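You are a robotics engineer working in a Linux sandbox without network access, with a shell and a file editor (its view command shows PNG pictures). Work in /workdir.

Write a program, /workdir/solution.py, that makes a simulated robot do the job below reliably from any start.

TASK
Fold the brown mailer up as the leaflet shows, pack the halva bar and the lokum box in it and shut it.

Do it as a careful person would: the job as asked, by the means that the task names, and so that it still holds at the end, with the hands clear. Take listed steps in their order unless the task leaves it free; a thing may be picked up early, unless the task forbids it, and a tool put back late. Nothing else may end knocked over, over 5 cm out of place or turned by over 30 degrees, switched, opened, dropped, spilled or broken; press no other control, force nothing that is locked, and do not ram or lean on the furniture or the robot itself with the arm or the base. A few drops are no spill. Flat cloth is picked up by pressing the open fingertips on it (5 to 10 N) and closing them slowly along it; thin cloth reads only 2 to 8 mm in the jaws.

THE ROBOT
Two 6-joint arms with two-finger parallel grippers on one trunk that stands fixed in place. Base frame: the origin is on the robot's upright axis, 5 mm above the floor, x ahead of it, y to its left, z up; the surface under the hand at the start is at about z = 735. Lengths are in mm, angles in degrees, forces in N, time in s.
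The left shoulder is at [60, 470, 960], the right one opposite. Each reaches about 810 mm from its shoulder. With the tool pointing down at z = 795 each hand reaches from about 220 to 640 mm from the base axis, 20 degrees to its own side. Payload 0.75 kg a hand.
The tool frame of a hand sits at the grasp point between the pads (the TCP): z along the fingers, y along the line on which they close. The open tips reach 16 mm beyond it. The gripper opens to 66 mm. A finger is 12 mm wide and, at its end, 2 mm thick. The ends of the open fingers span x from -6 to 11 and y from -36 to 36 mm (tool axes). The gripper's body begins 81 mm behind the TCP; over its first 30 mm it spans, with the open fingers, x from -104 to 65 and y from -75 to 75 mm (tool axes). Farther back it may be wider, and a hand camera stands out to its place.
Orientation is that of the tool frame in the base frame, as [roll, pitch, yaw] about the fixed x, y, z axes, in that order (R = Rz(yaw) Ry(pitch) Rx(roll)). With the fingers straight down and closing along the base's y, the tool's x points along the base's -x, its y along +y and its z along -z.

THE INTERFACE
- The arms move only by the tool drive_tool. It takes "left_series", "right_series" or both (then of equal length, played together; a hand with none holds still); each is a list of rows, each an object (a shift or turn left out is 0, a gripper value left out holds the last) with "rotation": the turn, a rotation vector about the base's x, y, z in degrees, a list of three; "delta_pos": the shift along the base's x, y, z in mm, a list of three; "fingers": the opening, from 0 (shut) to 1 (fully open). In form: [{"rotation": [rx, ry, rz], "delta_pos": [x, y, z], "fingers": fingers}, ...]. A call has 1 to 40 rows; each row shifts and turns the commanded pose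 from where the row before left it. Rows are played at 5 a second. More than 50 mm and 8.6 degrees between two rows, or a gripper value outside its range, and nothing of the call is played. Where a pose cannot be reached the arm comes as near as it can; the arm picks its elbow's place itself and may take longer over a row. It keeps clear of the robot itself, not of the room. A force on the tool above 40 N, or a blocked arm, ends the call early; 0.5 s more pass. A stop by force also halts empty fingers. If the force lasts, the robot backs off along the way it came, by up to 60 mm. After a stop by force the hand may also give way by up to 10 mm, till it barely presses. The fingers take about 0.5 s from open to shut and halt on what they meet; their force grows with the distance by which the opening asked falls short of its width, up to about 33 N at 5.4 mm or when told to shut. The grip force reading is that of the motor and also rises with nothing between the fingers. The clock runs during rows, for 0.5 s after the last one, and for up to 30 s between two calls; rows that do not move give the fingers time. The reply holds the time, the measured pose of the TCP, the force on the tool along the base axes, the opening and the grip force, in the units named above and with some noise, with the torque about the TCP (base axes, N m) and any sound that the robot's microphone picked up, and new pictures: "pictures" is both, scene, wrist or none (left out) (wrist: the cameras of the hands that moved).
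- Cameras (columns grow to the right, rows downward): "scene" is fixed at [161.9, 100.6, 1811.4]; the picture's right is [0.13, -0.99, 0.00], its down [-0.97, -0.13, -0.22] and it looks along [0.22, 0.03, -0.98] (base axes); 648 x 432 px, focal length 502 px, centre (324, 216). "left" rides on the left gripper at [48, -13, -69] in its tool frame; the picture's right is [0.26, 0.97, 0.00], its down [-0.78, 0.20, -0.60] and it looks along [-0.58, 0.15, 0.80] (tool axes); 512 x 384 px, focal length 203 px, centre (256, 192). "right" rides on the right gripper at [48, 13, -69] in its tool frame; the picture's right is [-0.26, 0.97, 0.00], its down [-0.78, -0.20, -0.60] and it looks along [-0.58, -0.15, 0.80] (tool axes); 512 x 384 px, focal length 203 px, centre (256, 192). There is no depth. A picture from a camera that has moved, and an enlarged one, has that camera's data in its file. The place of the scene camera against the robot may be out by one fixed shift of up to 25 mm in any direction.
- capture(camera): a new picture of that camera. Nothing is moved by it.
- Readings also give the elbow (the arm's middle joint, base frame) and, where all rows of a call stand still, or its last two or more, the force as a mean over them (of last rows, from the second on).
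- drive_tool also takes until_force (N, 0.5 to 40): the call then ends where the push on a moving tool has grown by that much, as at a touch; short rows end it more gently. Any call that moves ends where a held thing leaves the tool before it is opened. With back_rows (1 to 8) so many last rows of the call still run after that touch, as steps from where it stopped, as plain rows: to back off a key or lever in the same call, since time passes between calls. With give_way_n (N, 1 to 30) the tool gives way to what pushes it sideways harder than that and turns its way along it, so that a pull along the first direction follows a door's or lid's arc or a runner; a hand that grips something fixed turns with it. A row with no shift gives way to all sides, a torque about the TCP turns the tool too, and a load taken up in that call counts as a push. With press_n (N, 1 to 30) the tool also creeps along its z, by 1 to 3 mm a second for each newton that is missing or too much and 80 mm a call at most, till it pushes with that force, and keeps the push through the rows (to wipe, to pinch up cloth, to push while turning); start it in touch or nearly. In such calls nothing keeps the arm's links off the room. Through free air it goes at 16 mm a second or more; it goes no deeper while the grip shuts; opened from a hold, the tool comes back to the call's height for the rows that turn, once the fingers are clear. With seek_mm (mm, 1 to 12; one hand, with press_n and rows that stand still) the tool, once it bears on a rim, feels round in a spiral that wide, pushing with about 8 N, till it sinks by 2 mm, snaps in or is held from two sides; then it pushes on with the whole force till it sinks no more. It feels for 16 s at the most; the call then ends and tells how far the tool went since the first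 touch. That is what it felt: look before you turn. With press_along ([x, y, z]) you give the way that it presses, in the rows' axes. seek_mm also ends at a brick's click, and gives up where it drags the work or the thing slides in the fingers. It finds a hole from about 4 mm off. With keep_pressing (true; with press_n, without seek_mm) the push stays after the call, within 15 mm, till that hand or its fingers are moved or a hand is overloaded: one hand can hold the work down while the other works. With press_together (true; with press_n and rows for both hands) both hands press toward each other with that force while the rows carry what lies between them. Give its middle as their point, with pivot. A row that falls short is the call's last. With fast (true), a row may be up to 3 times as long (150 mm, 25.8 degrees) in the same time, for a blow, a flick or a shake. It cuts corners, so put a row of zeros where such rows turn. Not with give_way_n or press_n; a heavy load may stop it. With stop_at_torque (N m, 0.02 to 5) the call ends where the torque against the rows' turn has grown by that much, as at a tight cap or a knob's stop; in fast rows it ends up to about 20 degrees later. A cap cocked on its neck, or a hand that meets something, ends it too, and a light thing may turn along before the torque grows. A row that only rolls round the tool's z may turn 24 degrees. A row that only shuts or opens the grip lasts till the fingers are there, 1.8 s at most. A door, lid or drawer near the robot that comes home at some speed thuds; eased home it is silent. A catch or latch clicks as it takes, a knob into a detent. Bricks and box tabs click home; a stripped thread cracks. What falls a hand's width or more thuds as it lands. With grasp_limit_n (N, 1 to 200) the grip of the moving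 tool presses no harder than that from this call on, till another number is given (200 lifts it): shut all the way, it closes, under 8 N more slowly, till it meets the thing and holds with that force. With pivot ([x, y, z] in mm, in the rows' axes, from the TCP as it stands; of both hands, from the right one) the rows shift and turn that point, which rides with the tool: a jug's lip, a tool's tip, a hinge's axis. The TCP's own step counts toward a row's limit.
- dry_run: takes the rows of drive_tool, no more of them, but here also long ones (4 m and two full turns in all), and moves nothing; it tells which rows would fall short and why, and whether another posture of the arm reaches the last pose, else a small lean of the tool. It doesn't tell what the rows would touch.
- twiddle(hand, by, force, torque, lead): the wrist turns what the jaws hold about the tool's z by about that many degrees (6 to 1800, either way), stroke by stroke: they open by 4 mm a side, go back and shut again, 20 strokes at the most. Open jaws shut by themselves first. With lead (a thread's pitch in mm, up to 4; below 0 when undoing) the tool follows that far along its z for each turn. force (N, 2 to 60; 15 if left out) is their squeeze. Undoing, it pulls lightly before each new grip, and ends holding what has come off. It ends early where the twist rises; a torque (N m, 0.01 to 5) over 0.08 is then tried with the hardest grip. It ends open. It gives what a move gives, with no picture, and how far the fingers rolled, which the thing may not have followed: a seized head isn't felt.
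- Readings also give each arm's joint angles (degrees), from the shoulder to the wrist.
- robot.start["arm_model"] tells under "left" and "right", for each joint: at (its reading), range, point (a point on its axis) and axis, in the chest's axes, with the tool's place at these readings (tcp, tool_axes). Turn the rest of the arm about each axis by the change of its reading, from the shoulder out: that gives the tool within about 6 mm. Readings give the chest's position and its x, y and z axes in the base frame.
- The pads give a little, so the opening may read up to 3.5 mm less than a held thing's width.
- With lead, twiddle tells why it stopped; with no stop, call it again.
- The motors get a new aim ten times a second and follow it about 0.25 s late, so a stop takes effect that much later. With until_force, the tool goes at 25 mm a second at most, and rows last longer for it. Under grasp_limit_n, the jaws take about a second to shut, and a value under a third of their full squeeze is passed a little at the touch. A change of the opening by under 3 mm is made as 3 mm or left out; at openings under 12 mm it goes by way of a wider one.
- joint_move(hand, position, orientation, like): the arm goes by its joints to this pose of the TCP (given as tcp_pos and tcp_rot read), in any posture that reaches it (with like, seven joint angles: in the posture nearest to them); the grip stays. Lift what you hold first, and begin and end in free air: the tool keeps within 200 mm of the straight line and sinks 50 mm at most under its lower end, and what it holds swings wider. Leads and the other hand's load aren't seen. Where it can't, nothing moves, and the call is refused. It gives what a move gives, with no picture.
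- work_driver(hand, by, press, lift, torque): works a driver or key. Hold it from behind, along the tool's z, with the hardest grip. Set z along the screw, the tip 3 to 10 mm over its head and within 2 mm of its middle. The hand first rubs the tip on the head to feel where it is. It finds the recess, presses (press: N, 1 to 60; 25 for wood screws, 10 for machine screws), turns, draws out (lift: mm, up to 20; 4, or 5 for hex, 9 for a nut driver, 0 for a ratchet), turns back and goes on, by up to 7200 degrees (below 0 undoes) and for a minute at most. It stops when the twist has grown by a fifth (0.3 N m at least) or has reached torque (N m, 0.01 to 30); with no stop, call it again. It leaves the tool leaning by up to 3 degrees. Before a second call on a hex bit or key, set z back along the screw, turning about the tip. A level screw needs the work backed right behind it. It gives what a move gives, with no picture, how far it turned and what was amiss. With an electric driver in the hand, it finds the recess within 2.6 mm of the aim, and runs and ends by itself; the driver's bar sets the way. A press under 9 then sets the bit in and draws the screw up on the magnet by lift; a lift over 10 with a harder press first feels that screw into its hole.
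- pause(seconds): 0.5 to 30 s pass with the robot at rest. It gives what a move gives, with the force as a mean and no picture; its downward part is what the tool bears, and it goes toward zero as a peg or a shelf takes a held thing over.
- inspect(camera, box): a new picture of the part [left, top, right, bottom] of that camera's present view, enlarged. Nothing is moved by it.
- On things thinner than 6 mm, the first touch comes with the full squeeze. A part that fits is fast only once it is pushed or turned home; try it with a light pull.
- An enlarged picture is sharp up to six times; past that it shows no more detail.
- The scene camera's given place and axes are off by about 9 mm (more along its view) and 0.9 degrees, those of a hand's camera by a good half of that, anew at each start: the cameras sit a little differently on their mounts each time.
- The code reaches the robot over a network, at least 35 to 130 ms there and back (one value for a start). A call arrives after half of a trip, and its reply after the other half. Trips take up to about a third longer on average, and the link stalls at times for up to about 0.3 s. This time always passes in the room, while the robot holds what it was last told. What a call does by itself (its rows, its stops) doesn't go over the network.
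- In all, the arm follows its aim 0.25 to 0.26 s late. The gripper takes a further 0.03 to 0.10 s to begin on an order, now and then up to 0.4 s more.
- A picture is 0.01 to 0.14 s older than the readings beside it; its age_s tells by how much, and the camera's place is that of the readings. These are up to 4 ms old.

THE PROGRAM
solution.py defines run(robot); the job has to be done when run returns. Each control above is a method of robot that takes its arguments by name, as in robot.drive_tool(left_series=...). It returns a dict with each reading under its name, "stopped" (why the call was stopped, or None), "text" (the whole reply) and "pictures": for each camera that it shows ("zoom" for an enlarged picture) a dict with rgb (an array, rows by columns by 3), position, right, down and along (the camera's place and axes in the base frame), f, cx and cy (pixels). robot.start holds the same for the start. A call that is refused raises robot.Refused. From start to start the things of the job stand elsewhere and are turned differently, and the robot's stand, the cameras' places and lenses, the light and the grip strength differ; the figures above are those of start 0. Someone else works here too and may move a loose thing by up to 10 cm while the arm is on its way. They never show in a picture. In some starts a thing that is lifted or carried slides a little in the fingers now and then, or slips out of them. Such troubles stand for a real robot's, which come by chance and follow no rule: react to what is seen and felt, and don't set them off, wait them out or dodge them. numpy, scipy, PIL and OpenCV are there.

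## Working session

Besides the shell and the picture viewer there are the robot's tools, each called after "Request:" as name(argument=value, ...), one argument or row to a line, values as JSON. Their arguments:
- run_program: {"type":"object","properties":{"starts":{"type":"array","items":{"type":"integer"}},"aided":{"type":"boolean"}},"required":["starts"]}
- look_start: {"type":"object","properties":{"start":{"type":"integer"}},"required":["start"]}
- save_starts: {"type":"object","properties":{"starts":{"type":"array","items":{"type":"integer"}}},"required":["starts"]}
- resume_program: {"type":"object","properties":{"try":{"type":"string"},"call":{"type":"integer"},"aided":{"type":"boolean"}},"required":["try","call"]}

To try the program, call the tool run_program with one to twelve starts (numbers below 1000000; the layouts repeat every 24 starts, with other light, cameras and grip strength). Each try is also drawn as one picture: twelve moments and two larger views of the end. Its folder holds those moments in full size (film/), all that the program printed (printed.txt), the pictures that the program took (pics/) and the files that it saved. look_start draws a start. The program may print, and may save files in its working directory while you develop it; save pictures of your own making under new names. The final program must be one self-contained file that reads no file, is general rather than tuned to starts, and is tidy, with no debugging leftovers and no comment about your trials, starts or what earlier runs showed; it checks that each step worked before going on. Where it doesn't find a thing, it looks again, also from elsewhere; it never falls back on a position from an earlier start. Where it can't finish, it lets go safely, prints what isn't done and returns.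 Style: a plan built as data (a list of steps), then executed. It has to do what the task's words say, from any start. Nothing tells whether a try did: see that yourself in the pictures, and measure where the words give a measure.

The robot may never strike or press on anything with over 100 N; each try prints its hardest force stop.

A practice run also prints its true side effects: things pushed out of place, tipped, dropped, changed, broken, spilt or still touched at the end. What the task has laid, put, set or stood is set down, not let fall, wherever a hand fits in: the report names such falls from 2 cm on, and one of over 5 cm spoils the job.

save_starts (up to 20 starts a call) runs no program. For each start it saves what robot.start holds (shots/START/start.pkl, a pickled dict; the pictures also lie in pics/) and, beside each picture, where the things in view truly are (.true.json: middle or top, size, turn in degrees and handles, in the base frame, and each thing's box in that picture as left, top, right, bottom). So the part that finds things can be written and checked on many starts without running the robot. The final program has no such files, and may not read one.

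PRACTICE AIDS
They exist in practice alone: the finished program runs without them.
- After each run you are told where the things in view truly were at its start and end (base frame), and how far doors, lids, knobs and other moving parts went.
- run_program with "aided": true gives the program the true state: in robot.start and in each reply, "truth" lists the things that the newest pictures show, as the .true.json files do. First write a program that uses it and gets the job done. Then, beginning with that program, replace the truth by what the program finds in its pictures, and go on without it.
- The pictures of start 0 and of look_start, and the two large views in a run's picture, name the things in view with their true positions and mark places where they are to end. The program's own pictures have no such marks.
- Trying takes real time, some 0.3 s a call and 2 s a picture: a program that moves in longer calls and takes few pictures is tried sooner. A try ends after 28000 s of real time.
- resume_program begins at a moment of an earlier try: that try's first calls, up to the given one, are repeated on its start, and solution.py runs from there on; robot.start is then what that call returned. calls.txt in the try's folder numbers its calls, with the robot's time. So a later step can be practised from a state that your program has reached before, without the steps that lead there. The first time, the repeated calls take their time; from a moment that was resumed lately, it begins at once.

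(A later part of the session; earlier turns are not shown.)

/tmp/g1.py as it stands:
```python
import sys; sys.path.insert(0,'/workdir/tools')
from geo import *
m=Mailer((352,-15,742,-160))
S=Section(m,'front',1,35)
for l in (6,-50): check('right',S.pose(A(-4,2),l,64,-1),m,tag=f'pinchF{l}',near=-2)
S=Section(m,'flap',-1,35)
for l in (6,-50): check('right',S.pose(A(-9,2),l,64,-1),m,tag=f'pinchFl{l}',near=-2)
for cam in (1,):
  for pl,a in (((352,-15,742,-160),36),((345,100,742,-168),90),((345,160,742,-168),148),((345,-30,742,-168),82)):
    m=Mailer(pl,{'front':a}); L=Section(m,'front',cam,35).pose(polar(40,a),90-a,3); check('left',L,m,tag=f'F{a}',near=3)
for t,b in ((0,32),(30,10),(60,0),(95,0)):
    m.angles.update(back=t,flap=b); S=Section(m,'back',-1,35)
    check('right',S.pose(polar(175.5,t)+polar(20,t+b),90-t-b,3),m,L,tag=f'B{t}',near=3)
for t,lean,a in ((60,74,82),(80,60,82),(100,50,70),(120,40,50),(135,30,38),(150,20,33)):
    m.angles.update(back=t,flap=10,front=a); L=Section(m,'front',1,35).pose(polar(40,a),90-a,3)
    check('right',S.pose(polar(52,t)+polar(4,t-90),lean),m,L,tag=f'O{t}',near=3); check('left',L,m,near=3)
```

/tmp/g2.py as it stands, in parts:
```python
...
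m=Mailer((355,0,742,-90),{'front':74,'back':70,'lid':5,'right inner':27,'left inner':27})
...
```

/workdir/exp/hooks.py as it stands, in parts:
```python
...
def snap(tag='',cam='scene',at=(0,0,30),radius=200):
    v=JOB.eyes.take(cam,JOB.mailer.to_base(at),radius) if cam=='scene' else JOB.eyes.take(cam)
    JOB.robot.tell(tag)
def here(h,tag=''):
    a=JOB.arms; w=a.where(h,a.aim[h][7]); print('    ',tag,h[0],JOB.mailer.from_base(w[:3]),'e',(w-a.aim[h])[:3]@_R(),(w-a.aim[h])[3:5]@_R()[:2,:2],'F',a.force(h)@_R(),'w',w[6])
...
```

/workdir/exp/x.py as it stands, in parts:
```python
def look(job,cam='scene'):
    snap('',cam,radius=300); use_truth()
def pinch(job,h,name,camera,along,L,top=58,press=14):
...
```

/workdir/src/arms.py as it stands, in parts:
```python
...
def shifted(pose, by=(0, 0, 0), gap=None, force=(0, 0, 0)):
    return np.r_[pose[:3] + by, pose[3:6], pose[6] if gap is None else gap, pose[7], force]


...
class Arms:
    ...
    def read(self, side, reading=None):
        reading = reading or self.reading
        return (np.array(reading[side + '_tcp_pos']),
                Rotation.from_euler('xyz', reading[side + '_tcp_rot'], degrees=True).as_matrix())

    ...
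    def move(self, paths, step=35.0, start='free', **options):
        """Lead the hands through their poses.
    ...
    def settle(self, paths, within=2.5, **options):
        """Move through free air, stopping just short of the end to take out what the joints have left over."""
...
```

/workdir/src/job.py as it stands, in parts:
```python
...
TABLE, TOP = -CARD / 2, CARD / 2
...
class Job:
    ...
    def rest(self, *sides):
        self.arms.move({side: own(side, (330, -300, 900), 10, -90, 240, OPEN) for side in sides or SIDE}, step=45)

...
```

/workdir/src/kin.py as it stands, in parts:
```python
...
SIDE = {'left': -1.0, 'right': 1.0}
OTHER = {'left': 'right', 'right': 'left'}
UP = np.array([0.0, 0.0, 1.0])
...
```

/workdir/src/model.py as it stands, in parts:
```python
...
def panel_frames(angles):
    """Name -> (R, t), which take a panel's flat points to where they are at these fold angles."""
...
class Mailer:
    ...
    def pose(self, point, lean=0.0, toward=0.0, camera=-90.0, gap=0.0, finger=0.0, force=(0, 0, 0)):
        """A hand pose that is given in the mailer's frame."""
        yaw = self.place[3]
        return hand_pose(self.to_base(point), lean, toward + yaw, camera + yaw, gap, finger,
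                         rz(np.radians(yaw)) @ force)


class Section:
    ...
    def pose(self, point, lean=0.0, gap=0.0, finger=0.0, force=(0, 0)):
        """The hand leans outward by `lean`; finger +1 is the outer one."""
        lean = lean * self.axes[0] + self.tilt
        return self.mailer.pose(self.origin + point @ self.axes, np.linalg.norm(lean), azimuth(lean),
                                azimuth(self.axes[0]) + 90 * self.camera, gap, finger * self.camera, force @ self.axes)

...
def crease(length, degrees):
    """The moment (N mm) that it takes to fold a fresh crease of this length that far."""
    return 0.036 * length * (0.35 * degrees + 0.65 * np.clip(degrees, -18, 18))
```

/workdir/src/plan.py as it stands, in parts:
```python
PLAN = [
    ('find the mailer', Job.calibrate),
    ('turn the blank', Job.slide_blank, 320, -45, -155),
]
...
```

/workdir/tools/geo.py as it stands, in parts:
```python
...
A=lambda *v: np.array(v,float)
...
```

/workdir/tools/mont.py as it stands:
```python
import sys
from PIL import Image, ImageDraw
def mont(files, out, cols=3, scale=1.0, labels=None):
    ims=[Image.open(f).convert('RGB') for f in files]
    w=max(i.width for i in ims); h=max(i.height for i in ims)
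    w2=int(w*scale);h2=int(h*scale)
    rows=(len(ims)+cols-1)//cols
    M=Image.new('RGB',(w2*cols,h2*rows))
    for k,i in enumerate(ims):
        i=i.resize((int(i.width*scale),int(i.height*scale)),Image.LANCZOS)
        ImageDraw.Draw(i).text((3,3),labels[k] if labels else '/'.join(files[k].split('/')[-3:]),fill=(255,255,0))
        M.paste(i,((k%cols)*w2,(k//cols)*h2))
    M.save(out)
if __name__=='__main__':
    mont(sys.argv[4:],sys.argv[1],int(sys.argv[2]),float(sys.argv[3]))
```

```bash
cd /workdir; cat exp/x.py exp/hooks.py tools/build.py tools/last.sh
```

```text
def look(job,cam='scene'):
    snap('',cam,radius=300); use_truth()
def pinch(job,h,name,camera,along,L,top=58,press=14):
  for _ in range(4):
    arms=job.arms; a=job.mailer[name]
    if a>22: return
    S=Section(job.mailer,name,camera,along); E=L*np.cos(np.radians(a)); g=min(OPEN,E+7)
    arms.settle({h:[S.pose(A(E+4,90),2.6,g,1),S.pose(A(E+4,TABLE+5),2.6,g,1)]})
    arms.move({h:[S.pose(A(E+4,TABLE),2.6,g,1),S.pose(A(E+3,TABLE),2.6,g,1,(0,-press))]},start='onward')
    gap=arms.clamp(h,20,E-6); ff=arms.reading[h+'_finger_force']
    at=S.of(arms.where(h,-S.camera)[:3]); out=S.of(arms.where(h,S.camera)[:3])
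    def P(l,gap=gap,f=press,up=0): return S.pose(at+A(0,up+2*np.sin(np.radians(-l))),l,gap,-1,(0,-f))
    arms.aim[h]=P(2.6)
    try:
        arms.move({h:[P(l) for l in (1,-1,-6,-20,a-top+3)]},start='onward'); snap('top',h)
        print('pinch',at,out,gap,ff,arms.reading[h+'_width'],arms.reading[h+'_finger_force'],arms.force(h))
        arms.move({h:P(a-35)},start='onward')
    except Trouble: pass
    arms.release(h,OPEN)
    arms.move({h:[P(a-30,OPEN,0),P(a-20,OPEN,0,12),P(0,OPEN,0,90)]},start='onward'); look(job,h)
  raise Trouble('flat')
def slide(job):
    job.slide_blank(350,-50,-162); job.off=job.mailer.place-job.robot.place; job.off[3]=wrap(job.off[3]); print(job.off)
def lift(job):
    pinch(job,'right','front',1,35,61); pinch(job,'right','flap',-1,35,55); job.rest('right')
def wall(place): return Section(Mailer(place),'front',1,35,-10)
def held(place,a,r=38,gap=3,force=(0,0)):
    return wall(place).pose(polar(r,a),90-a,gap,0,force)
def front(job):
    look(job); assert job.mailer['front']>20; arms,m=job.arms,job.mailer; h='left'; z=m.place[2]
    arms.settle({h:[shifted(held(m.place,36,90,44),60*UP),held(m.place,36,80,44),held(m.place,36,42,30)]})
    arms.aim[h][6]=arms.clamp(h,33); here(h,'grip')
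    p0,p1,p2=m.place.copy(),A(345,150,z,-172),A(345,-30,z,-172)
    arms.move({h:[held(p0+(p1-p0)*k,a,42,force=(0,-f)) for k,a,f in ((0,45,2),(.25,60,3),(.5,75,3),(.75,90,4),(1,105,4),(1,120,4),(1,140,4))]},start='onward'); m.place=p1; here(h); snap('folded',h)
    arms.clamped.clear(); S=wall(p1)
    def P(t,f,gap=14): return S.pose(polar(42,t)+polar(1.5,t-90),-48,gap,1,(0,-f))
    arms.move({h:[P(142,8,10),P(152,11),P(163,14)]},start='onward',step=12); here(h); snap('pressed',h)
    arms.move({h:[P(152,9),P(140,7),held(p1,132,40,8,(0,-4))]},start='onward',step=12); arms.aim[h][6]=arms.clamp(h,33); snap('regrip',h)
    arms.move({h:[held(p1+(p2-p1)*k,a,40,force=(0,-f)) for k,a,f in ((0,120,3),(.2,100,2),(.5,88,1),(1,86,0))]},start='onward'); m.place=p2; here(h); snap('carried')
    job.p2=p2.copy()
def back(job):
    look(job); arms,m=job.arms,job.mailer; h='right'; r=24
    S=Section(m,'flap',-1,35)
    arms.settle({h:[S.pose(A(70,110),52,44),S.pose(polar(75,36),52,44),S.pose(polar(r,38),52,24)]})
    arms.aim[h][6]=arms.clamp(h,33); here(h,'grip')
    S=Section(m,'back',-1,35); L=arms.aim['left']
    def P(t,H):
        b=np.interp(t,(0,15,30,60),(36,12,-6,-20))
        return S.pose(polar(177,t)+polar(r,t+b)-A(H*2.5*np.sin(np.radians(t))**2,0),90-t-b,3,0,(-H,0))
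    inward=heading(m.place[3]+90)
    for ts in (((8,0),(18,1),(30,2)),((45,3),(60,4)),((78,4.3),(98,4.2)),((78,2.6),(62,1.3),(50,0))):
        arms.move({h:[P(*t) for t in ts],'left':[shifted(L,force=t[1]*inward) for t in ts]},start='onward'); snap(str(ts[-1]),h)
    arms.release(h,40); arms.move({h:S.pose(polar(260,47),52,40)}); snap('free',h)
def over(job):
    look(job,'left'); arms,m=job.arms,job.mailer; h='right'
    S=Section(m,'back',-1,35)
    def F(t,k): return k*polar(min(crease(190,t),6.8*(t-44))/60,t+105)
    def P(t,k=1): return S.pose(polar(np.interp(t,(90,140),(76,62)),t)+polar(4,t-90),np.interp(t,(70,100,160),(70,50,15)),0,0,F(t,k))
    def Q(t,k=1): return held(job.p2,np.interp(t,(90,135,150),(90,38,33)),40,force=(F(t,k)[0],0))
    arms.move({h:[S.pose(A(190,90),66),S.pose(A(120,56),70),S.pose(A(56,56),70)]}); snap('under',h)
    for ts in ((60,72,85),(100,115),(128,140),(152,164)):
        arms.move({h:[P(t) for t in ts],'left':[Q(t) for t in ts]},start='onward',step=12); here(h); snap(str(ts[-1]),radius=260)
    ts=(145,125,100,75)
    arms.move({h:[P(t,max(0,(t-85)/75)) for t in ts]+[S.pose(A(100,100),60)],'left':[Q(t,max(0,(t-85)/75)) for t in ts]},start='onward',step=12); snap('free',radius=260)
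    job.rest(h)
def carry(job):
    arms,m=job.arms,job.mailer; h='left'; p2=job.p2; p3=A(355,0,p2[2],-90)
    arms.move({h:[held(p2+(p3-p2)*k,88,40) for k in np.linspace(.2,1,5)]},start='onward'); m.place=p3
    arms.release(h,30); arms.move({h:held(p3,88,120,30)}); job.rest(h); look(job)
PLAN[1:]=[('slide',slide),('lift',lift),('lift',lift),('front',front),('back',back),('over',over),('carry',carry)]

import pickle,builtins,traceback,time,base64,zlib
_LOG=open('out.txt','w'); _MV=open('moves.txt','w')
def print(*a):
    builtins.print(*a,file=_LOG,flush=True); builtins.print(*a,file=_MV,flush=True)
np.set_printoptions(suppress=True,precision=1,linewidth=200)
A=lambda *v: np.array(v,float)
def short(n): return ''.join(w[0].upper() if w in SIDE else w[0] if (w in('front','back') and 'ear' in n) else w[:2].capitalize() if ' ' in n else w for w in n.split())
def true_name(n):
    n=n.replace('brown mailer ','')
    for a,b in ((' wall top',' top'),(' wall',''),('lid wing','wing'),('tuck flap','flap')): n=n.replace(a,b)
    return n
class Proxy:
    def __init__(s,robot,n=0):
        s._r=robot; s.n=n; s.start=robot.start; s.Refused=robot.Refused; s.angles={}; s.place=None; s.tilt=0; s.things={}; s.pics=[]; s.log=[]; s.note(robot.start)
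    def note(s,r):
        for t in r.get('truth',[]) if r.get('pictures') else []:
            s.things[t['name']]=t
            if 'now' in t: s.angles[true_name(t['name'])]=t['now']
            if t['name']=='brown mailer': s.place=np.r_[t['centre'],t['yaw']]; s.tilt=t['tilt']
    def __getattr__(s,name):
        f=getattr(s._r,name)
        def call(**kw):
            s.n+=1; r=f(**kw); s.note(r)
            if name=='drive_tool':
                s.log.append((s.n,kw,{k:v for k,v in r.items() if k not in('pictures','truth')}))
                ex=[l[:230] for l in r['text'].split('\n') if not l.startswith(('time_s','left_','right_','chest','stops so far','left joints','right joints'))]
                if ex: builtins.print('   !',s.n,ex,file=_MV,flush=True)
                ex=[l for l in ex if not any(k in l for k in('pressed','keeps pressing','pushes with'))]
                if ex: builtins.print('   !',s.n,ex,file=_LOG,flush=True)
            return r
        return call
    def tell(s,tag=''):
        if s.place is not None: print(s.n,'  TRUE',tag,s.place,f'tilt{s.tilt}' if s.tilt else '',' '.join(f'{short(k)}={s.angles[k]:.0f}' for k in PANELS if abs(s.angles.get(k,0))>.4))
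_move=Arms.move
def move(s,paths,*a,**kw):
    try: _move(s,paths,*a,**kw)
    finally: builtins.print(s.robot.n,'P' if 'press_n' in kw else ' ',*[f"{h[0]} {JOB.mailer.from_base(s.tip(h)) if JOB.mailer else s.tip(h)} e{(s.tip(h)-s.aim[h][:3])@_R()} F{s.force(h)@_R()} w{s.reading[h+'_width']}" for h in paths],file=_MV,flush=True)
def _R(): return rz(np.radians(JOB.mailer.place[3])) if JOB.mailer else np.eye(3)
Arms.move=move
def snap(tag='',cam='scene',at=(0,0,30),radius=200):
    v=JOB.eyes.take(cam,JOB.mailer.to_base(at),radius) if cam=='scene' else JOB.eyes.take(cam)
    JOB.robot.tell(tag)
def here(h,tag=''):
    a=JOB.arms; w=a.where(h,a.aim[h][7]); print('    ',tag,h[0],JOB.mailer.from_base(w[:3]),'e',(w-a.aim[h])[:3]@_R(),(w-a.aim[h])[3:5]@_R()[:2,:2],'F',a.force(h)@_R(),'w',w[6])
def use_truth():
    JOB.mailer.place[[0,1,3]]=JOB.robot.place[[0,1,3]]+JOB.off[[0,1,3]]; JOB.mailer.angles=dict(JOB.robot.angles)
def state(job):
    return dict(arms={k:v for k,v in vars(job.arms).items() if k not in('robot','reading')},error=job.eyes.error,white=job.eyes.white,mailer=job.mailer and (job.mailer.place,job.mailer.angles),
        extra={k:v for k,v in vars(job).items() if k not in('robot','arms','eyes','mailer')},n=job.robot.n,angles=job.robot.angles)
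def run(robot):
    global JOB
    st=pickle.loads(zlib.decompress(base64.b64decode(STATE))) if STATE else None
    robot=Proxy(robot,st['n'] if st else 0); JOB=job=Job(robot); states={}
    if st:
        vars(job.arms).update(st['arms']); job.eyes.error=st['error']; job.eyes.white=st['white']; job.mailer=Mailer(*st['mailer']); vars(job).update(st['extra'])
        robot.angles={**st['angles'],**robot.angles}
    for k,(name,step,*args) in list(enumerate(PLAN))[FIRST:LAST]:
        print(f'== {k} {name} (call {robot.n}, {job.arms.reading.get("time_s")} s)')
        try: step(job,*args)
        except Exception as e:
            print('FAILED',repr(e) if isinstance(e,Trouble) else traceback.format_exc()[-900:])
            if job.mailer: snap('fail')
            break
        states[k+1]=pickle.dumps(state(job)); pickle.dump(states,open('states.pkl','wb'))
    pickle.dump(robot.log,open('log.pkl','wb'))
    print('end',robot.n,job.arms.reading.get('time_s'))
"""build.py [first[:last]] [run folder to resume from] [extra file] ; 'final' builds the plain program"""
import sys,pickle,base64,zlib,glob,os
a=sys.argv[1:]
src=''.join(open(f'/workdir/src/{m}.py').read() for m in('kin','model','arms','see','track','job','plan') if os.path.exists(f'/workdir/src/{m}.py'))
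if a[:1]!=['final']:
    rng=(a[0] if a else '0').split(':'); first=int(rng[0]); last=int(rng[1]) if len(rng)>1 else None
    st=''
    src+=open('/workdir/exp/hooks.py').read()
    for x in a[1:]:
        if x.endswith('.py'): src+=open(x).read()
        else:
            d=glob.glob(f'/workdir/runs/{x}*')[0]; S=pickle.load(open(d+'/states.pkl','rb')); b=S[max(k for k in S if k<=first)]; st=base64.b64encode(zlib.compress(b)).decode(); print('resume',os.path.basename(d),'call',pickle.loads(b)['n'])
    src+=f'\nFIRST,LAST,STATE={first},{last},{st!r}\n'
compile(src,'solution.py','exec'); open('/workdir/solution.py','w').write(src)
#!/bin/bash
# last.sh [cols] [scale] [n] : print + montage of the last run's pictures
N=$(ls /workdir/runs | tail -1 | cut -d_ -f1)
for R in /workdir/runs/${N}_*; do echo $R; cat $R/out.txt; done
python3 /workdir/tools/mont.py /workdir/view/a.png ${1:-4} ${2:-0.6} $(for R in /workdir/runs/${N}_*; do ls $R/pics/*.png | grep -v /000_ | sort -V | tail -${3:-12}; done)
```

```bash
cd /workdir; cat src/see.py src/job.py src/plan.py
```

```text
# ---------------------------------------------------------------- pictures
# Colours are (log red/green, log green/blue), counted from the colour of the table.

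CARD_COLOUR = np.array([0.16, 0.24])
SWEETS = {'halva bar': ((110, 45, 18), (-0.31, 0.49)), 'lokum box': ((100, 48, 19), (0.45, -0.16))}


class View:
    """A picture with its camera: `axes` holds the picture's right, down and along as columns."""

    def __init__(self, name, picture, reading):
        self.name, self.reading = name, reading
        self.rgb = np.asarray(picture['rgb'])
        self.focal, self.centre = picture['f'], np.array([picture['cx'], picture['cy']]) - 0.5
        self.position = np.array(picture['position'], float)
        self.axes = np.column_stack([picture['right'], picture['down'], picture['along']])
        self.size = np.array(self.rgb.shape[1::-1])
        log = np.log(cv2.GaussianBlur(self.rgb.astype(np.float32), (0, 0), 0.7) + 2)
        self.colour, self.light = log[..., :2] - log[..., 1:], np.exp(log[..., 1])

    def balance(self, white):
        self.colour = self.colour - white[:2].astype(np.float32)
        self.light = self.light / np.float32(white[2])

    def project(self, points):
        d = (points - self.position) @ self.axes
        return self.focal * d[..., :2] / np.maximum(d[..., 2:], 1.0) + self.centre

    def onto(self, pixels, height):
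        """The points at this height that lie behind these pixels."""
        rays = np.c_[(pixels - self.centre) / self.focal, np.ones(len(pixels))] @ self.axes.T
        return self.position + rays * (height - self.position[2]) / rays[:, 2:]

    def shows(self, pixels, margin=2):
        return ((pixels >= margin) & (pixels < self.size - 1 - margin)).all(-1)

    def brown(self):
        """About 1 on card and 0 on the table."""
        return np.clip((self.colour / CARD_COLOUR).min(-1), -0.2, 1.1).astype(np.float32)


def sample(image, pixels):
    return map_coordinates(image, [pixels[..., 1], pixels[..., 0]], order=1)


def table_white(views, height):
    """Colour and brightness of the table, which is the brightest large thing in front of the robot."""
    grid = np.stack(np.meshgrid(np.arange(240, 570, 5), np.arange(-480, 480, 5), [height]), -1).reshape(-1, 3)
    seen = []
    for view in views:
        pixels = view.project(grid)
        columns, rows = pixels[view.shows(pixels)].astype(int).T
        seen.append(np.c_[view.colour[rows, columns], view.light[rows, columns]])
    seen = np.concatenate(seen)
    seen = seen[seen[:, 2] < 245]
    return np.median(seen[seen[:, 2] >= np.percentile(seen[:, 2], 75)], axis=0)


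def find_steps(image, pixels, normals, reach, usable=None):
    """Along each normal, the place where the image falls most within `reach` pixels, and that fall."""
    along = np.arange(-reach - 4, reach + 4.1, 0.5)
    line = pixels[:, None] + along[None, :, None] * normals[:, None]
    kernel = np.linspace(4, -4, 17) * np.exp(-np.linspace(4, -4, 17) ** 2 / 6)
    fall = np.lib.stride_tricks.sliding_window_view(sample(image, line), 17, 1) @ kernel / kernel[:8].sum()
    if usable is not None:
        fine = sample(usable, line) > 0.9
        fall *= fine[:, :-16] & fine[:, 14:-2] & fine[:, 16:]
    k, best = np.arange(len(pixels)), fall[:, 1:-1].argmax(1) + 1
    before, top, after = fall[k, best - 1], fall[k, best], fall[k, best + 1]
    shift = along[best + 8] + 0.25 * np.clip((after - before) / np.maximum(2 * top - before - after, 1e-6), -1, 1)
    return pixels + shift[:, None] * normals, top * (top >= np.maximum(before, after))


def picture_normals(view, points, tangents, outward):
    """Pixels of edge points, and the edges' unit normals in the picture on the side of `outward`."""
    pixels = view.project(points)
    normals = (view.project(points + 0.1 * tangents) - pixels)[:, ::-1] * [1, -1]
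    normals /= np.linalg.norm(normals, axis=1, keepdims=True) + 1e-9
    return pixels, normals * np.sign(((view.project(points + 0.1 * outward) - pixels) * normals).sum(1))[:, None]


def blank_outline():
    """Points on the outline of the flat blank, with their outward normals."""
    outlines = [np.array(panel[3], np.float32) for panel in PANELS.values()]
    found = []
    for outline in outlines:
        for a, b in zip(outline, np.roll(outline, -1, 0)):
            length = np.linalg.norm(b - a)
            normal, count = np.array([b[1] - a[1], a[0] - b[0]]) / length, max(1, int(length / 4))
            for point in a + (b - a) * (np.arange(count)[:, None] + 0.5) / count:
                if all(cv2.pointPolygonTest(other, (point + d * normal).tolist(), False) < 0
                       for other in outlines for d in (1, 6)):
                    found.append([*point, 0, *normal, 0])
    found = np.array(found)
    tabs = (np.abs(found[:, 0]) > 223) & (np.abs(np.abs(found[:, 1]) - 31) < 13)
    return found[~tabs, :3], found[~tabs, 3:]


def finger_outline():
    """Points, tangents and outward directions on the outline that the open fingers show to their camera."""
    found = []
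    for s in (-1, 1):
        for corner, tangent, outward, lengths in (
                ((8.48, s * 34.52, 15.64), (0.21, s * 0.42, -1), (1, 0, 0), np.arange(3, 36, 3)),
                ((-1.46, s * 33, 15.64), (-0.33, s * 0.09, -1), (-1, 0, 0), np.arange(3, 36, 3)),
                ((3.5, s * 33, 15.64), (1, 0, 0), (0, 0, 1), (-2.5, -1, 0, 1, 2.5))):
            found += [np.r_[np.add(corner, np.multiply(tangent, d)), tangent, outward] for d in lengths]
    return np.hsplit(np.array(found), 3)


BLANK, FINGERS = blank_outline(), finger_outline()


def find_blank(view, height):
    """The flat blank's rough place in a picture from above, and the share of its shape that matches."""
    cell, low = 4.0, np.array([-160.0, -660.0])
    grid = np.stack(np.meshgrid(low[0] + cell * np.arange(270), low[1] + cell * np.arange(330), [height],
                                indexing='ij'), -1)[:, :, 0]
    evidence = sample(np.clip(2 * view.brown() - 1, -1, 1) * (view.light > 0.33), view.project(grid))
    best = (-np.inf, None)
    for yaw in range(-180, 180, 3):
        shape = np.zeros((161, 161), np.uint8)
        for *_, outline in PANELS.values():
            corners = np.array(outline) @ rz(np.radians(yaw))[:2, :2].T / cell + 80
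            cv2.fillPoly(shape, [np.round(corners[:, ::-1] * 16).astype(np.int32)], 1, shift=4)
        shape = 2 * shape.astype(np.float32) - cv2.dilate(shape, np.ones((11, 11), np.uint8))
        _, score, _, at = cv2.minMaxLoc(cv2.matchTemplate(evidence, shape / np.abs(shape).sum(), cv2.TM_CCORR))
        if score > best[0]:
            best = score, Mailer([*(low + cell * (np.array(at[::-1]) + 80)), height, yaw])
    return best[::-1]


def blank_edges(view, mailer, reach):
    """Points of the flat blank's outline, where the picture shows them, and the outline's normals there."""
    points, outward = BLANK
    R = rz(np.radians(mailer.place[3]))
    facing = ((mailer.from_base(view.position) - points) * outward).sum(1) > 0
    points = points + np.where(facing, -CARD / 2, CARD / 2)[:, None] * UP
    pixels, normals = picture_normals(view, mailer.to_base(points), np.cross(UP, outward) @ R.T, outward @ R.T)
    found, fall = find_steps(view.brown(), pixels, normals, reach, (view.light > 0.28).astype(np.float32))
    return points[fall > 0.45], found[fall > 0.45], normals[fall > 0.45]


def find_sweet(view, name, table):
    """(x, y, azimuth of the long side) of a sweet that lies at this height, or None if it isn't seen whole."""
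    size, colour = map(np.array, SWEETS[name])
    share = view.colour @ colour / (colour @ colour)
    stray = np.abs(view.colour @ [colour[1], -colour[0]]) / (colour @ colour)
    mask = ((share > 0.45) & (stray < 0.55 * share) & (view.light > 0.13)).astype(np.uint8)
    mask = cv2.morphologyEx(mask, cv2.MORPH_CLOSE, np.ones((5, 5), np.uint8))
    corners = np.array([(x, y, z) for x in (-0.5, 0.5) for y in (-0.5, 0.5) for z in (0, 1)]) * size
    for contour in sorted(cv2.findContours(mask, cv2.RETR_EXTERNAL, cv2.CHAIN_APPROX_NONE)[0],
                          key=cv2.contourArea, reverse=True)[:6]:
        if cv2.contourArea(contour) < 60:
            break
        hull = cv2.convexHull(contour)[:, 0].astype(float)
        (x, y), (a, b), yaw = cv2.minAreaRect(view.onto(hull, table + size[2])[:, :2].astype(np.float32))
        if not (150 < x < 750 and abs(y) < 750 and 0.5 < a * b / size[0] / size[1] < 2.5):
            continue
        ways = np.array([heading(angle)[:2] for angle in range(0, 360, 10)]).T
        scale = (np.array([x, y, table]) - view.position) @ view.axes[:, 2] / view.focal

        def misfit(place):
            drawn = view.project(corners @ rz(np.radians(place[2])).T + [place[0], place[1], table])
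            return ((drawn @ ways).max(0) - (hull @ ways).max(0) - 0.5) * scale

        fit = least_squares(misfit, [x, y, yaw + (90 if b > a else 0)], loss='soft_l1')
        if np.sqrt(np.mean(fit.fun ** 2)) < 2.5 + scale:
            return fit.x
    return None


class Eyes:
    """Takes pictures and knows, once calibrated, where the cameras truly are."""

    def __init__(self, robot, arms):
        self.robot, self.arms = robot, arms
        scene = View('scene', robot.capture(camera='scene')['pictures']['scene'], None)
        self.scene, self.given = scene, (scene.position, scene.axes)
        self.error = {name: np.zeros(6) for name in ('scene', *SIDE)}
        self.white = {}

    def mount(self, side):
        """A hand camera's place and axes in the tool frame."""
        s, error = SIDE[side], self.error[side]
        axes = Rotation.from_euler('xyz', [-36.7, 0, 90 + 14.8 * s], degrees=True).as_matrix()
        return np.array([48, 12.6 * s, -68.5]) + error[:3], turn(np.radians(error[3:])) @ axes

    def locate(self, view):
        if view.name == 'scene':
            error = self.error['scene']
            view.position, view.axes = self.given[0] + error[:3], turn(np.radians(error[3:])) @ self.given[1]
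        else:
            (tcp, R), (position, axes) = self.arms.tool(view.name, view.reading), self.mount(view.name)
            view.position, view.axes = tcp + R @ position, R @ axes
        return view

    def take(self, name, about=None, radius=300.0):
        """A new picture; for the scene camera, `about` a point enlarges the part around it."""
        if about is None:
            picture = self.robot.capture(camera=name)['pictures'][name]
        else:
            whole = self.locate(self.scene)
            half = min(whole.focal * radius / np.linalg.norm(about - whole.position) / whole.size[1], 0.5) * whole.size
            middle = np.clip(whole.project(about), half, whole.size - half)
            box = np.r_[middle - half, middle + half].astype(int).tolist()
            picture = self.robot.inspect(camera=name, box=box)['pictures']['zoom']
        view = self.locate(View(name, picture, self.arms.reading))
        if name in self.white:
            view.balance(self.white[name])
        return view

    def find_fingers(self, side, views):
        """Place a hand camera against its own open fingers, which stay dark in all its pictures."""
        dark = -np.log(np.percentile([view.light for view in views], 75, axis=0))
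        view = views[0]

        def drawn(error):
            self.error[side] = error
            view.position, view.axes = self.mount(side)
            return picture_normals(view, *FINGERS)

        def contrast(error):
            pixels, normals = drawn(error)
            return np.sum((sample(dark, pixels - 6 * normals) - sample(dark, pixels + 6 * normals))
                          * view.shows(pixels, 7))

        span = np.arange(-15, 16, 3.0)
        error = max((np.array([x, y, z, 0, 0, 0]) for x in span for y in span for z in span), key=contrast)
        for reach in (8, 4, 3):
            pixels, normals = drawn(error)
            found, fall = find_steps(-np.exp(-dark), pixels, normals, reach)
            use = (fall > 0.15) & view.shows(pixels, reach + 4)
            error = least_squares(lambda e: np.r_[((drawn(e)[0] - found) * normals).sum(1)[use], e[3:] / 0.5],
                                  error, loss='soft_l1').x
        drawn(error)
        return FINGERS[0][use], found[use], normals[use]

    def calibrate(self, views, mailer):
        """Fit the joints' zeros, the cameras' places and the flat blank's place to pictures of the blank."""
        fingers = {side: self.find_fingers(side, [view for view in views if view.name == side]) for side in SIDE}
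        lens = next(view for view in views if view.name != 'scene')
        edges = [self.match_blank(self.locate(view), mailer) for view in views]
        spread = np.r_[[2, 0.6, 0.6, 4, 2, 3] * 2, [8, 8, 8, 0.4, 0.4, 0.4] * 2, [15, 15, 15, 0.8, 0.8, 0.8]]

        def misfit(x):
            self.arms.zero = dict(zip(SIDE, np.radians(x[:12]).reshape(2, 6)))
            self.error = dict(zip((*SIDE, 'scene'), x[12:30].reshape(3, 6)))
            mailer.place = x[30:]
            parts = [x[:30] / spread]
            for side, (points, found, normals) in fingers.items():
                lens.position, lens.axes = self.mount(side)
                parts.append(((lens.project(points) - found) * normals).sum(1) * 2)
            for view, (points, found, normals) in zip(views, edges):
                parts.append(((self.locate(view).project(mailer.to_base(points)) - found) * normals).sum(1) / 3)
            return parts

        x = np.r_[np.degrees(np.r_[self.arms.zero['left'], self.arms.zero['right']]),
                  self.error['left'], self.error['right'], self.error['scene'], mailer.place]
        for reach, softness in ((10, 3.0), (5, 1.0), (4, 1.0)):
            x = least_squares(lambda x: np.concatenate(misfit(x)), x, loss='cauchy', f_scale=softness,
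                              x_scale=np.r_[spread, 10, 10, 10, 1], max_nfev=25).x
            left = [3 * np.median(np.abs(part)) if len(part) > 30 else np.inf for part in misfit(x)[3:]]
            edges = [blank_edges(self.locate(view), mailer, reach) for view in views]
        return np.array(left)

    @staticmethod
    def match_blank(view, mailer):
        """The blank's edges in a picture whose camera is only roughly known."""
        position, axes, x = view.position, view.axes, np.zeros(6)
        for reach in (40, 30, 20, 12, 6):
            points, found, normals = blank_edges(view, mailer, reach)

            def misfit(x):
                view.position, view.axes = position + 30 * x[:3], turn(0.1 * x[3:]) @ axes
                return np.r_[((view.project(mailer.to_base(points)) - found) * normals).sum(1), x * reach / 2]

            x = least_squares(misfit, x, loss='cauchy', f_scale=reach / 5, max_nfev=15).x
            misfit(x)
        return blank_edges(view, mailer, 4)


# ---------------------------------------------------------------- the job

ROUGH_TABLE = 737.0
TABLE, TOP = -CARD / 2, CARD / 2


def own(side, point, lean=0.0, toward=0.0, camera=180.0, gap=0.0):
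    """A pose written for the right hand, mirrored for the left one."""
    s = SIDE[side]
    return hand_pose(np.multiply(point, [1, s, 1]), lean, s * toward, s * camera, gap)


def sliding_paths(stages):
    """Fingertip paths on two small panels that take the blank through as many of these stages as can be."""
    spots = [(s * x, y, TOP) for s in (-1, 1) for x, y in ((120, -88), (135, 0), (195, 0), (120, 88), (112, 190))]
    tracks = [np.array([stage.to_base(spot) for stage in stages]) for spot in spots]

    def poses(side, track):
        ways = np.gradient(track, axis=0)
        ways /= np.linalg.norm(ways, axis=1, keepdims=True) + 0.2
        return [hand_pose(point, 15, -100 * SIDE[side], force=3.6 * way - 8 * UP) for point, way in zip(track, ways)]

    room = {side: [np.minimum([570 - stretch(side, pose) for pose in poses(side, track)], track[:, 0] - 255)
                   for track in tracks] for side in SIDE}
    choices = []
    for i, left in enumerate(tracks):
        for j, right in enumerate(tracks):
            margin = np.minimum.accumulate(np.min([room['left'][i], room['right'][j], (left - right)[:, 1] - 170], 0))
            count = int((margin > 0).sum())
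            choices.append((count, margin[count - 1], i, j))
    count, _, i, j = max(choices)
    if count < 2:
        raise Trouble('the blank is out of reach')
    return {'left': poses('left', tracks[i][:count]), 'right': poses('right', tracks[j][:count])}


class Job:
    def __init__(self, robot):
        self.robot = robot
        self.arms = Arms(robot)
        self.eyes = Eyes(robot, self.arms)
        self.mailer = None

    def rest(self, *sides):
        self.arms.move({side: own(side, (330, -300, 900), 10, -90, 240, OPEN) for side in sides or SIDE}, step=45)

    def calibrate(self):
        """Look at the flat blank from several sides to learn where the hands and the cameras truly are."""
        arms, eyes = self.arms, self.eyes
        self.rest()
        arms.measure_lag()
        views = [eyes.take('scene', np.array([360, 0, ROUGH_TABLE]), 300)]
        for side in SIDE:
            for post in (((330, -150, 880), 0, 0, 250), ((290, -60, 840), 40, -80, 180),
                         ((300, -20, 860), 0, 0, 160), ((360, -60, 860), 25, 170, 215),
                         ((420, -120, 870), 0, 0, 330), ((380, -130, 840), 25, -45, 290)):
                arms.move({side: [own(side, *post, OPEN)] * 3}, step=45)
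                views.append(eyes.take(side))
            self.rest(side)
        for name in ('scene', *SIDE):
            same = [view for view in views if view.name == name]
            eyes.white[name] = table_white(same, ROUGH_TABLE)
            for view in same:
                view.balance(eyes.white[name])
        self.mailer, match = find_blank(views[0], ROUGH_TABLE)
        misfit = eyes.calibrate(views, self.mailer)
        print(round(match, 2), misfit.max() * 10)

    def look(self):
        view = self.eyes.take('scene', np.array([350, 0, self.mailer.place[2]]), 290)
        self.mailer, match = find_blank(view, self.mailer.place[2])
        for reach in (8, 4):
            points, found, normals = blank_edges(view, self.mailer, reach)

            def misfit(x):
                self.mailer.place[[0, 1, 3]] = x
                return ((view.project(self.mailer.to_base(points)) - found) * normals).sum(1)
            misfit(least_squares(misfit, self.mailer.place[[0, 1, 3]], loss='cauchy').x)

    def slide_blank(self, x, y, yaw):
        """Slide and turn the flat blank under one fingertip of each hand."""
        for _ in range(7):
            self.look()
            print(self.mailer.place)
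            place = self.mailer.place
            way = np.array([x - place[0], y - place[1], 0, wrap(yaw - place[3])])
            if abs(way[3]) < 5 and np.linalg.norm(way[:2]) < 12:
                return
            paths = sliding_paths([Mailer(place + k * way) for k in np.linspace(0, 1, 11)])
            self.arms.settle({side: [shifted(path[0], 50 * UP), shifted(path[0], 5 * UP)]
                              for side, path in paths.items()}, within=4)
            self.arms.move({side: [shifted(path[0]), shifted(path[0], force=-8 * UP), *path,
                                   shifted(path[-1], force=-8 * UP), shifted(path[-1]), shifted(path[-1], 40 * UP)]
                            for side, path in paths.items()}, step=12, start='onward')
            self.rest()
        raise Trouble('the blank does not slide into place')


PLAN = [
    ('find the mailer', Job.calibrate),
    ('turn the blank', Job.slide_blank, 320, -45, -155),
]


def run(robot):
    job = Job(robot)
    for name, step, *arguments in PLAN:
        step(job, *arguments)
```

```bash
cd /workdir; cat tools/geo.py; cat /tmp/g2.py; cat exp/x_old35.py | head -40; cat tools/mont.py tools/common.py; ls runs | tail -12
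```

```text
from common import *
for m in('kin','model','arms','see'): exec(open(f'/workdir/src/{m}.py').read())
from scipy.spatial import ConvexHull
A=lambda *v: np.array(v,float)
def box(x,y,z): return [(a,b,c) for a in x for b in y for c in z]
def parts(side,gap):
    P={}
    for s,n in((1,'f+'),(-1,'f-')):
        g=gap/2; P[n]=box((-2,8.5),(s*g,s*(g+3)),(16,))+box((-24,22),(s*g,s*(g+28)),(-50,))+box((-20,20),(s*g,s*(g+28)),(-81,))
    P['rail']=box((-20,20),(-75,75),(-81,-108)); P['body']=box((-32,32),(-38,38),(-100,-225))
    P['cam']=box((20,65),(13*SIDE[side]-16,13*SIDE[side]+16),(-68,-100)); P['cube']=box((-128,-78),(-23,23),(-98,-145)); P['arm']=box((-90,-30),(-12,12),(-125,-150))
    return {k:np.array(v,float) for k,v in P.items()}
def hulls(side,pose):
    t,R=tool_frame(pose); return {k:v@R.T+t for k,v in parts(side,pose[6]).items()}
GRID={}
for n,(_,_,_,o) in PANELS.items():
    o=np.array(o,np.float32); g=[(x,y,0) for x in np.arange(o[:,0].min(),o[:,0].max(),4) for y in np.arange(o[:,1].min(),o[:,1].max(),4) if cv2.pointPolygonTest(o,(float(x),float(y)),False)>=0]
    for a,b in zip(o,np.roll(o,-1,0)): g+=[(*p,0) for p in np.linspace(a,b,2+int(np.linalg.norm(b-a)/2))]
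    GRID[n]=np.array(g)
LIM=np.array([[-175,175],[-104,70],[2,178],[-175,175],[-105,126],[-175,175]])
LIKE={h:np.radians([40,20,100,0,50,30]) for h in SIDE}
def check(side,pose,m,other=None,near=5,tag=''):
    q=inverse(side,*tool_frame(pose),LIKE[side]); LIKE[side]=q; out=[]; H=hulls(side,pose); Rs,ts=m.frames()
    for k,v in H.items():
        eq=ConvexHull(v).equations
        if v[:,2].min()-m.place[2]<near+2 and k[0]!='f': out.append(f'{k}/table {v[:,2].min()-m.place[2]-1.5:.0f}')
        for n,R,t in zip(PANELS,Rs,ts):
            d=((GRID[n]@R.T+t)@eq[:,:3].T+eq[:,3]).max(1).min()-1.5
            if d<near: out.append(f'{k}/{n} {d:.0f}')
        if other is not None:
            for k2,v2 in hulls(OTHER[side],other).items():
                e2=ConvexHull(v2).equations; d=max((v2@eq[:,:3].T+eq[:,3]).min(0).max(),(v@e2[:,:3].T+e2[:,3]).min(0).max())
                if d<25: out.append(f'{k}/OTHER {k2} {d:.0f}')
    d=np.degrees(q); t,R=tool_frame(pose); bad=(d<LIM[:,0]+6)|(d>LIM[:,1]-6); bad[4]|=abs(d[4])<12
    print(tag,side[0],'q',d.round().astype(int).tolist(),'LIMIT' if bad.any() else '',f'str{stretch(side,pose):.0f} minX{min(v[:,0].min() for v in H.values()):.0f}','; '.join(out))
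def run_state(run):
    d=glob.glob(f'/workdir/runs/{run}*')[0]; S=pickle.load(open(d+'/states.pkl','rb')); return d,pickle.loads(S[max(S)])
if __name__=='__main__':
    d,st=run_state('025'); r=pickle.load(open(d+'/log.pkl','rb'))[-1][2]
    class Rb: start=r
    arms=Arms(Rb); arms.zero=st['arms']['zero']; E=Eyes.__new__(Eyes); E.arms=arms; E.error=st['error']
    v=View('scene',loadpic(d+'/pics/134_zoom.png'),r); E.given=(v.position,v.axes); E.locate(v)
    img=cv2.resize((255*(v.rgb/255.)**.6).astype(np.uint8),None,fx=3,fy=3,interpolation=cv2.INTER_CUBIC)
    for k,p in hulls('left',arms.where('left')).items(): cv2.polylines(img,[cv2.convexHull((v.project(p)*3+1).astype(np.int32))],True,(255,0,0),1)
    Image.fromarray(img[150:850,400:1300]).save('view/a.png')
import sys; sys.path.insert(0,'/workdir/tools')
from geo import *
m=Mailer((355,0,742,-90),{'front':74,'back':70,'lid':5,'right inner':27,'left inner':27})
H=m.pose((-52,-15,1.5),0,0,90,66); check('left',H,m,tag='hold')
def ear(name,a,e):
    m.angles[name]=a; R,t=panel_frames(m.angles)[name]
    p=R@A(95+42,e*(59+38),-8)+t
    return m.pose(p,*((45,-25*a/140) if e>0 else (35,10)),45)
for name,e in (('right back ear',1),('right front ear',-1)):
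    for a in (0,30,60,100,140): check('right',ear(name,a,e),m,H,tag=f'{name} {a}',near=10)
    m.angles[name]=75
m.angles.update({'right back ear':90,'right front ear':90,'left outer':90,'left top':90,'left inner':90,'left back ear':90,'left front ear':90})
H=m.pose((-42,-5,1.5),15,180,90,0); check('left',H,m,tag='hold')
S=Section(m,'right outer',1,-5)
for p,l,g,an in (((135,6),48,0,(0,0,27)),((40,62),48,15,(50,5,35)),((-21,70),45,32,(90,30,50)),((-38,50),3,40,(90,55,60)),((-10,15),0,12,(90,90,90))):
    m.angles.update(zip(('right outer','right top','right inner'),an)); check('right',S.pose(A(*p),l,g,-1),m,H,tag=str(p),near=10)
def hold(job,h,pose,force=22):
    arms=job.arms
    arms.settle({h:[shifted(pose,90*UP),shifted(pose,4*UP)]}); arms.move({h:[pose,shifted(pose,force=-force*UP)]},start='onward'); here(h,'hold')
def unhold(job,h):
    arms=job.arms; p=arms.aim[h]
    arms.move({h:[shifted(p),shifted(p,10*UP),shifted(p,90*UP)]},start='onward')
def pinch_lift(job,h,S,L,lean=55,grip=10,press=20,tries=0):
    arms=job.arms
    arms.settle({h:[S.pose(A(L+5,90),6,OPEN,1),S.pose(A(L+5,TABLE+5),6,OPEN,1)]})
    arms.move({h:[S.pose(A(L+5,TABLE),6,OPEN,1,(0,-2)),S.pose(A(L-5,TABLE),6,OPEN,1,(-2,-2))]},start='onward'); here(h,'edge')
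    at=S.of(arms.tip(h))
    arms.move({h:[S.pose(at,6,OPEN,1,(-1,-press))]},start='onward'); zo=S.of(arms.tip(h))[1]; here(h,'outer')
    at=S.of(arms.where(h,-S.camera)[:3]); at[1]=TOP
    arms.aim[h]=S.pose(at+A(0,3.9),6,OPEN,-1,(0,-press))
    for l in (1,):
        arms.move({h:[S.pose(at+A(0,max(0,l-2.6)*1.15),l,OPEN,-1,(0,-press))]},start='onward',step=12); zi=S.of(arms.tip(h))[1]
        print(l,S.of(arms.where(h,S.camera)[:3])*10,S.of(arms.tip(h))*10,arms.force(h)@_R(),np.array(arms.reading[h+'_ft_torque'])@_R()*100)
    both=np.degrees((zi-zo)/OPEN); print('both',both)
    at=S.of(arms.where(h,0)[:3]); at[1]=(zi+zo)/2
    arms.aim[h]=S.pose(at,both,OPEN,0,(0,-press))
    arms.move({h:[arms.aim[h]]*2},start='onward',step=12); print(S.of(arms.where(h,S.camera)[:3])*10,S.of(arms.where(h,-S.camera)[:3])*10)
    gap=arms.clamp(h,grip,L-8); print(gap,S.of(arms.where(h,S.camera)[:3])*10,S.of(arms.where(h,-S.camera)[:3])*10)
    at=S.of(arms.where(h,-S.camera)[:3])
    arms.aim[h]=S.pose(at,both,gap,-1,(0,-press))
    arms.move({h:[S.pose(at+A(0,2*np.sin(np.radians(-l))),l,gap+l*l*at[0]/5000,-1,(0,-press)) for l in (*(both-A(0,.5,1,1.5,2,3,5)),*np.linspace(-8,-lean,4))]},start='onward'); here(h,'up'); snap('up',h); held=arms.reading[h+'_finger_force']>4; print(arms.reading[h+'_finger_force'])
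    arms.move({h:shifted(arms.aim[h],force=-12*UP)},start='onward')
    arms.clamped.clear()
    arms.move({h:[S.pose(at+A(0,2),-lean,OPEN,-1,(0,-6)),S.pose(at+A(0,2),-lean,OPEN,-1),S.pose(at+A(-5,30),-lean,OPEN,-1),S.pose(at+A(0,90),-20,OPEN,-1)]},start='onward'); snap('free',h)
    if not held and tries: use_truth(); pinch_lift(job,h,S,L,lean,grip,press,tries-1)
def lift(job):
    job.look(); job.off=job.mailer.place-job.robot.place; job.off[3]=wrap(job.off[3]); print(job.off)
    pinch_lift(job,'right',Section(job.mailer,'front',1,28),61,42)
def front(job):
    snap('','right'); use_truth(); arms,m=job.arms,job.mailer; h='left'
    if m['front']<6: raise Trouble('flat')
    hold(job,'right',m.pose((15,36,TOP),36,80,-30))
    S=Section(m,'front',1,-22,-8)
    def P(t,k=1):
        lean=np.interp(t,(20,150),(40,25)); a=max(t,90-lean)
        return S.pose(polar(61,t)+polar(1.5,t-90)-polar(12,a),lean,30,1,k*polar(crease(190,t)/50,a+95))
import sys
from PIL import Image, ImageDraw
def mont(files, out, cols=3, scale=1.0, labels=None):
    ims=[Image.open(f).convert('RGB') for f in files]
    w=max(i.width for i in ims); h=max(i.height for i in ims)
    w2=int(w*scale);h2=int(h*scale)
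    rows=(len(ims)+cols-1)//cols
    M=Image.new('RGB',(w2*cols,h2*rows))
    for k,i in enumerate(ims):
        i=i.resize((int(i.width*scale),int(i.height*scale)),Image.LANCZOS)
        ImageDraw.Draw(i).text((3,3),labels[k] if labels else '/'.join(files[k].split('/')[-3:]),fill=(255,255,0))
        M.paste(i,((k%cols)*w2,(k//cols)*h2))
    M.save(out)
if __name__=='__main__':
    mont(sys.argv[4:],sys.argv[1],int(sys.argv[2]),float(sys.argv[3]))
import sys,json,glob,pickle,os; sys.path.insert(0,'/workdir/src')
import numpy as np, cv2
from PIL import Image
np.set_printoptions(suppress=True,precision=2,linewidth=220)
def loadpic(f):
    c={k:(np.array(v) if isinstance(v,list) else v) for k,v in json.load(open(f[:-4]+'.json')).items()}
    c['rgb']=np.array(Image.open(f).convert('RGB')); return c
def proj(c,p):
    d=p-c['position']; z=d@c['along']; return np.stack([c['cx']+c['f']*(d@c['right'])/z,c['cy']+c['f']*(d@c['down'])/z],-1)
def truth(s):
    T={}
    for c in ('scene','left','right'):
        for t in json.load(open(f'/workdir/shots/{s}/pics/000_{c}.true.json'))['things']: T[t['name']]=t
    return T
036_start11
036_start22
036_start23
036_start46
037_start22
038_start22
039_start22
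040_start22
041_start22
042_start22
043_start22
044_start22
```

View /workdir/start0/pics/000_scene.png

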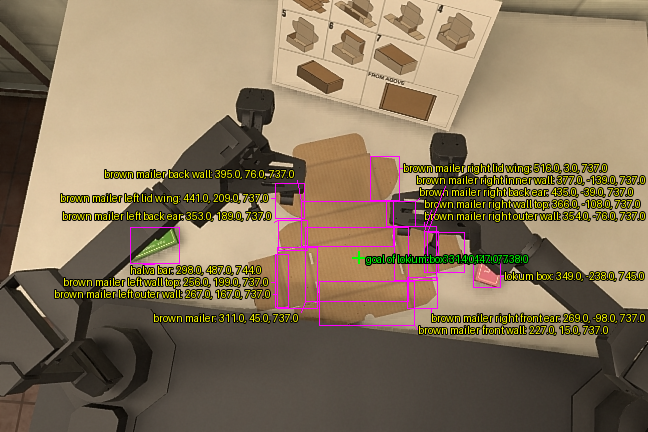

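```bash
cd /workdir; cp exp/x.py exp/x_44.py; cp /tmp/g1.py /tmp/g2.py tools/; python3 - <<'E'
s=open('exp/x.py').read()
i=s.index('PLAN[1:]')
s=s[:i]+'''
def sided(m,h,point,lean=0,toward=0,camera=90,gap=0,finger=0,force=(0,0,0)):
    s=SIDE[h]; k=A(s,1,1)
    return m.pose(k*point,lean,90+s*(toward-90),90+s*(camera-90),gap,finger*s,k*force)
def hold(job,h,pose,force=22):
    arms=job.arms
    arms.settle({h:[shifted(pose,110*UP),shifted(pose,4*UP)]}); arms.move({h:[pose,shifted(pose,force=-force*UP)]},start='onward'); here(h,'hold')
def unhold(job,h):
    arms=job.arms; p=arms.aim[h]
    arms.move({h:[shifted(p),shifted(p,10*UP),shifted(p,110*UP)]},start='onward')
def sidelift(job):
    look(job)
    for h in SIDE:
        pinch(job,h,h+' inner',SIDE[h],-5,57.8); job.rest(h)
    look(job)
def ears(job,h):
    look(job); arms,m=job.arms,job.mailer; o=OTHER[h]; s=SIDE[h]
    hold(job,o,sided(m,h,(-52,-15,TOP),0,0,90,66),20)
    for name,e in ((h+' back ear',1),(h+' front ear',-1)):
        def P(a,k=1,out=0):
            R,t=panel_frames({**m.angles,name:a})[name]
            p=R@A(s*(95+42),e*(59+38),-8-out)+t
            f=k*max(0,crease(56,a))/42*R[:,2]
            return sided(m,h,p*A(s,1,1),*((45,-25*max(a,0)/140) if e>0 else (35,10)),45,force=f*A(s,1,1))
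        arms.settle({h:[shifted(P(0,0,15),70*UP),P(0,0,15)]},within=4); snap('at',h)
        for ts in ((0,20,40,60),(80,100),(120,140)):
            arms.move({h:[P(a) for a in ts]},start='onward',step=12); here(h); snap(str(ts[-1]),o)
        arms.move({h:[P(120,.6),P(100,.3),P(75,0),P(60,0),shifted(P(60,0),70*UP)]},start='onward')
    job.rest(h); unhold(job,o); job.rest(o); look(job)
'''+s[i:].rstrip()+'''
PLAN+=[('sidelift',sidelift),('ears',ears,'right'),('ears',ears,'left')]
'''
open('exp/x.py','w').write(s)
E
python3 tools/build.py 8:10 044 exp/x.py
```

```text
resume 044_start22 call 156
```

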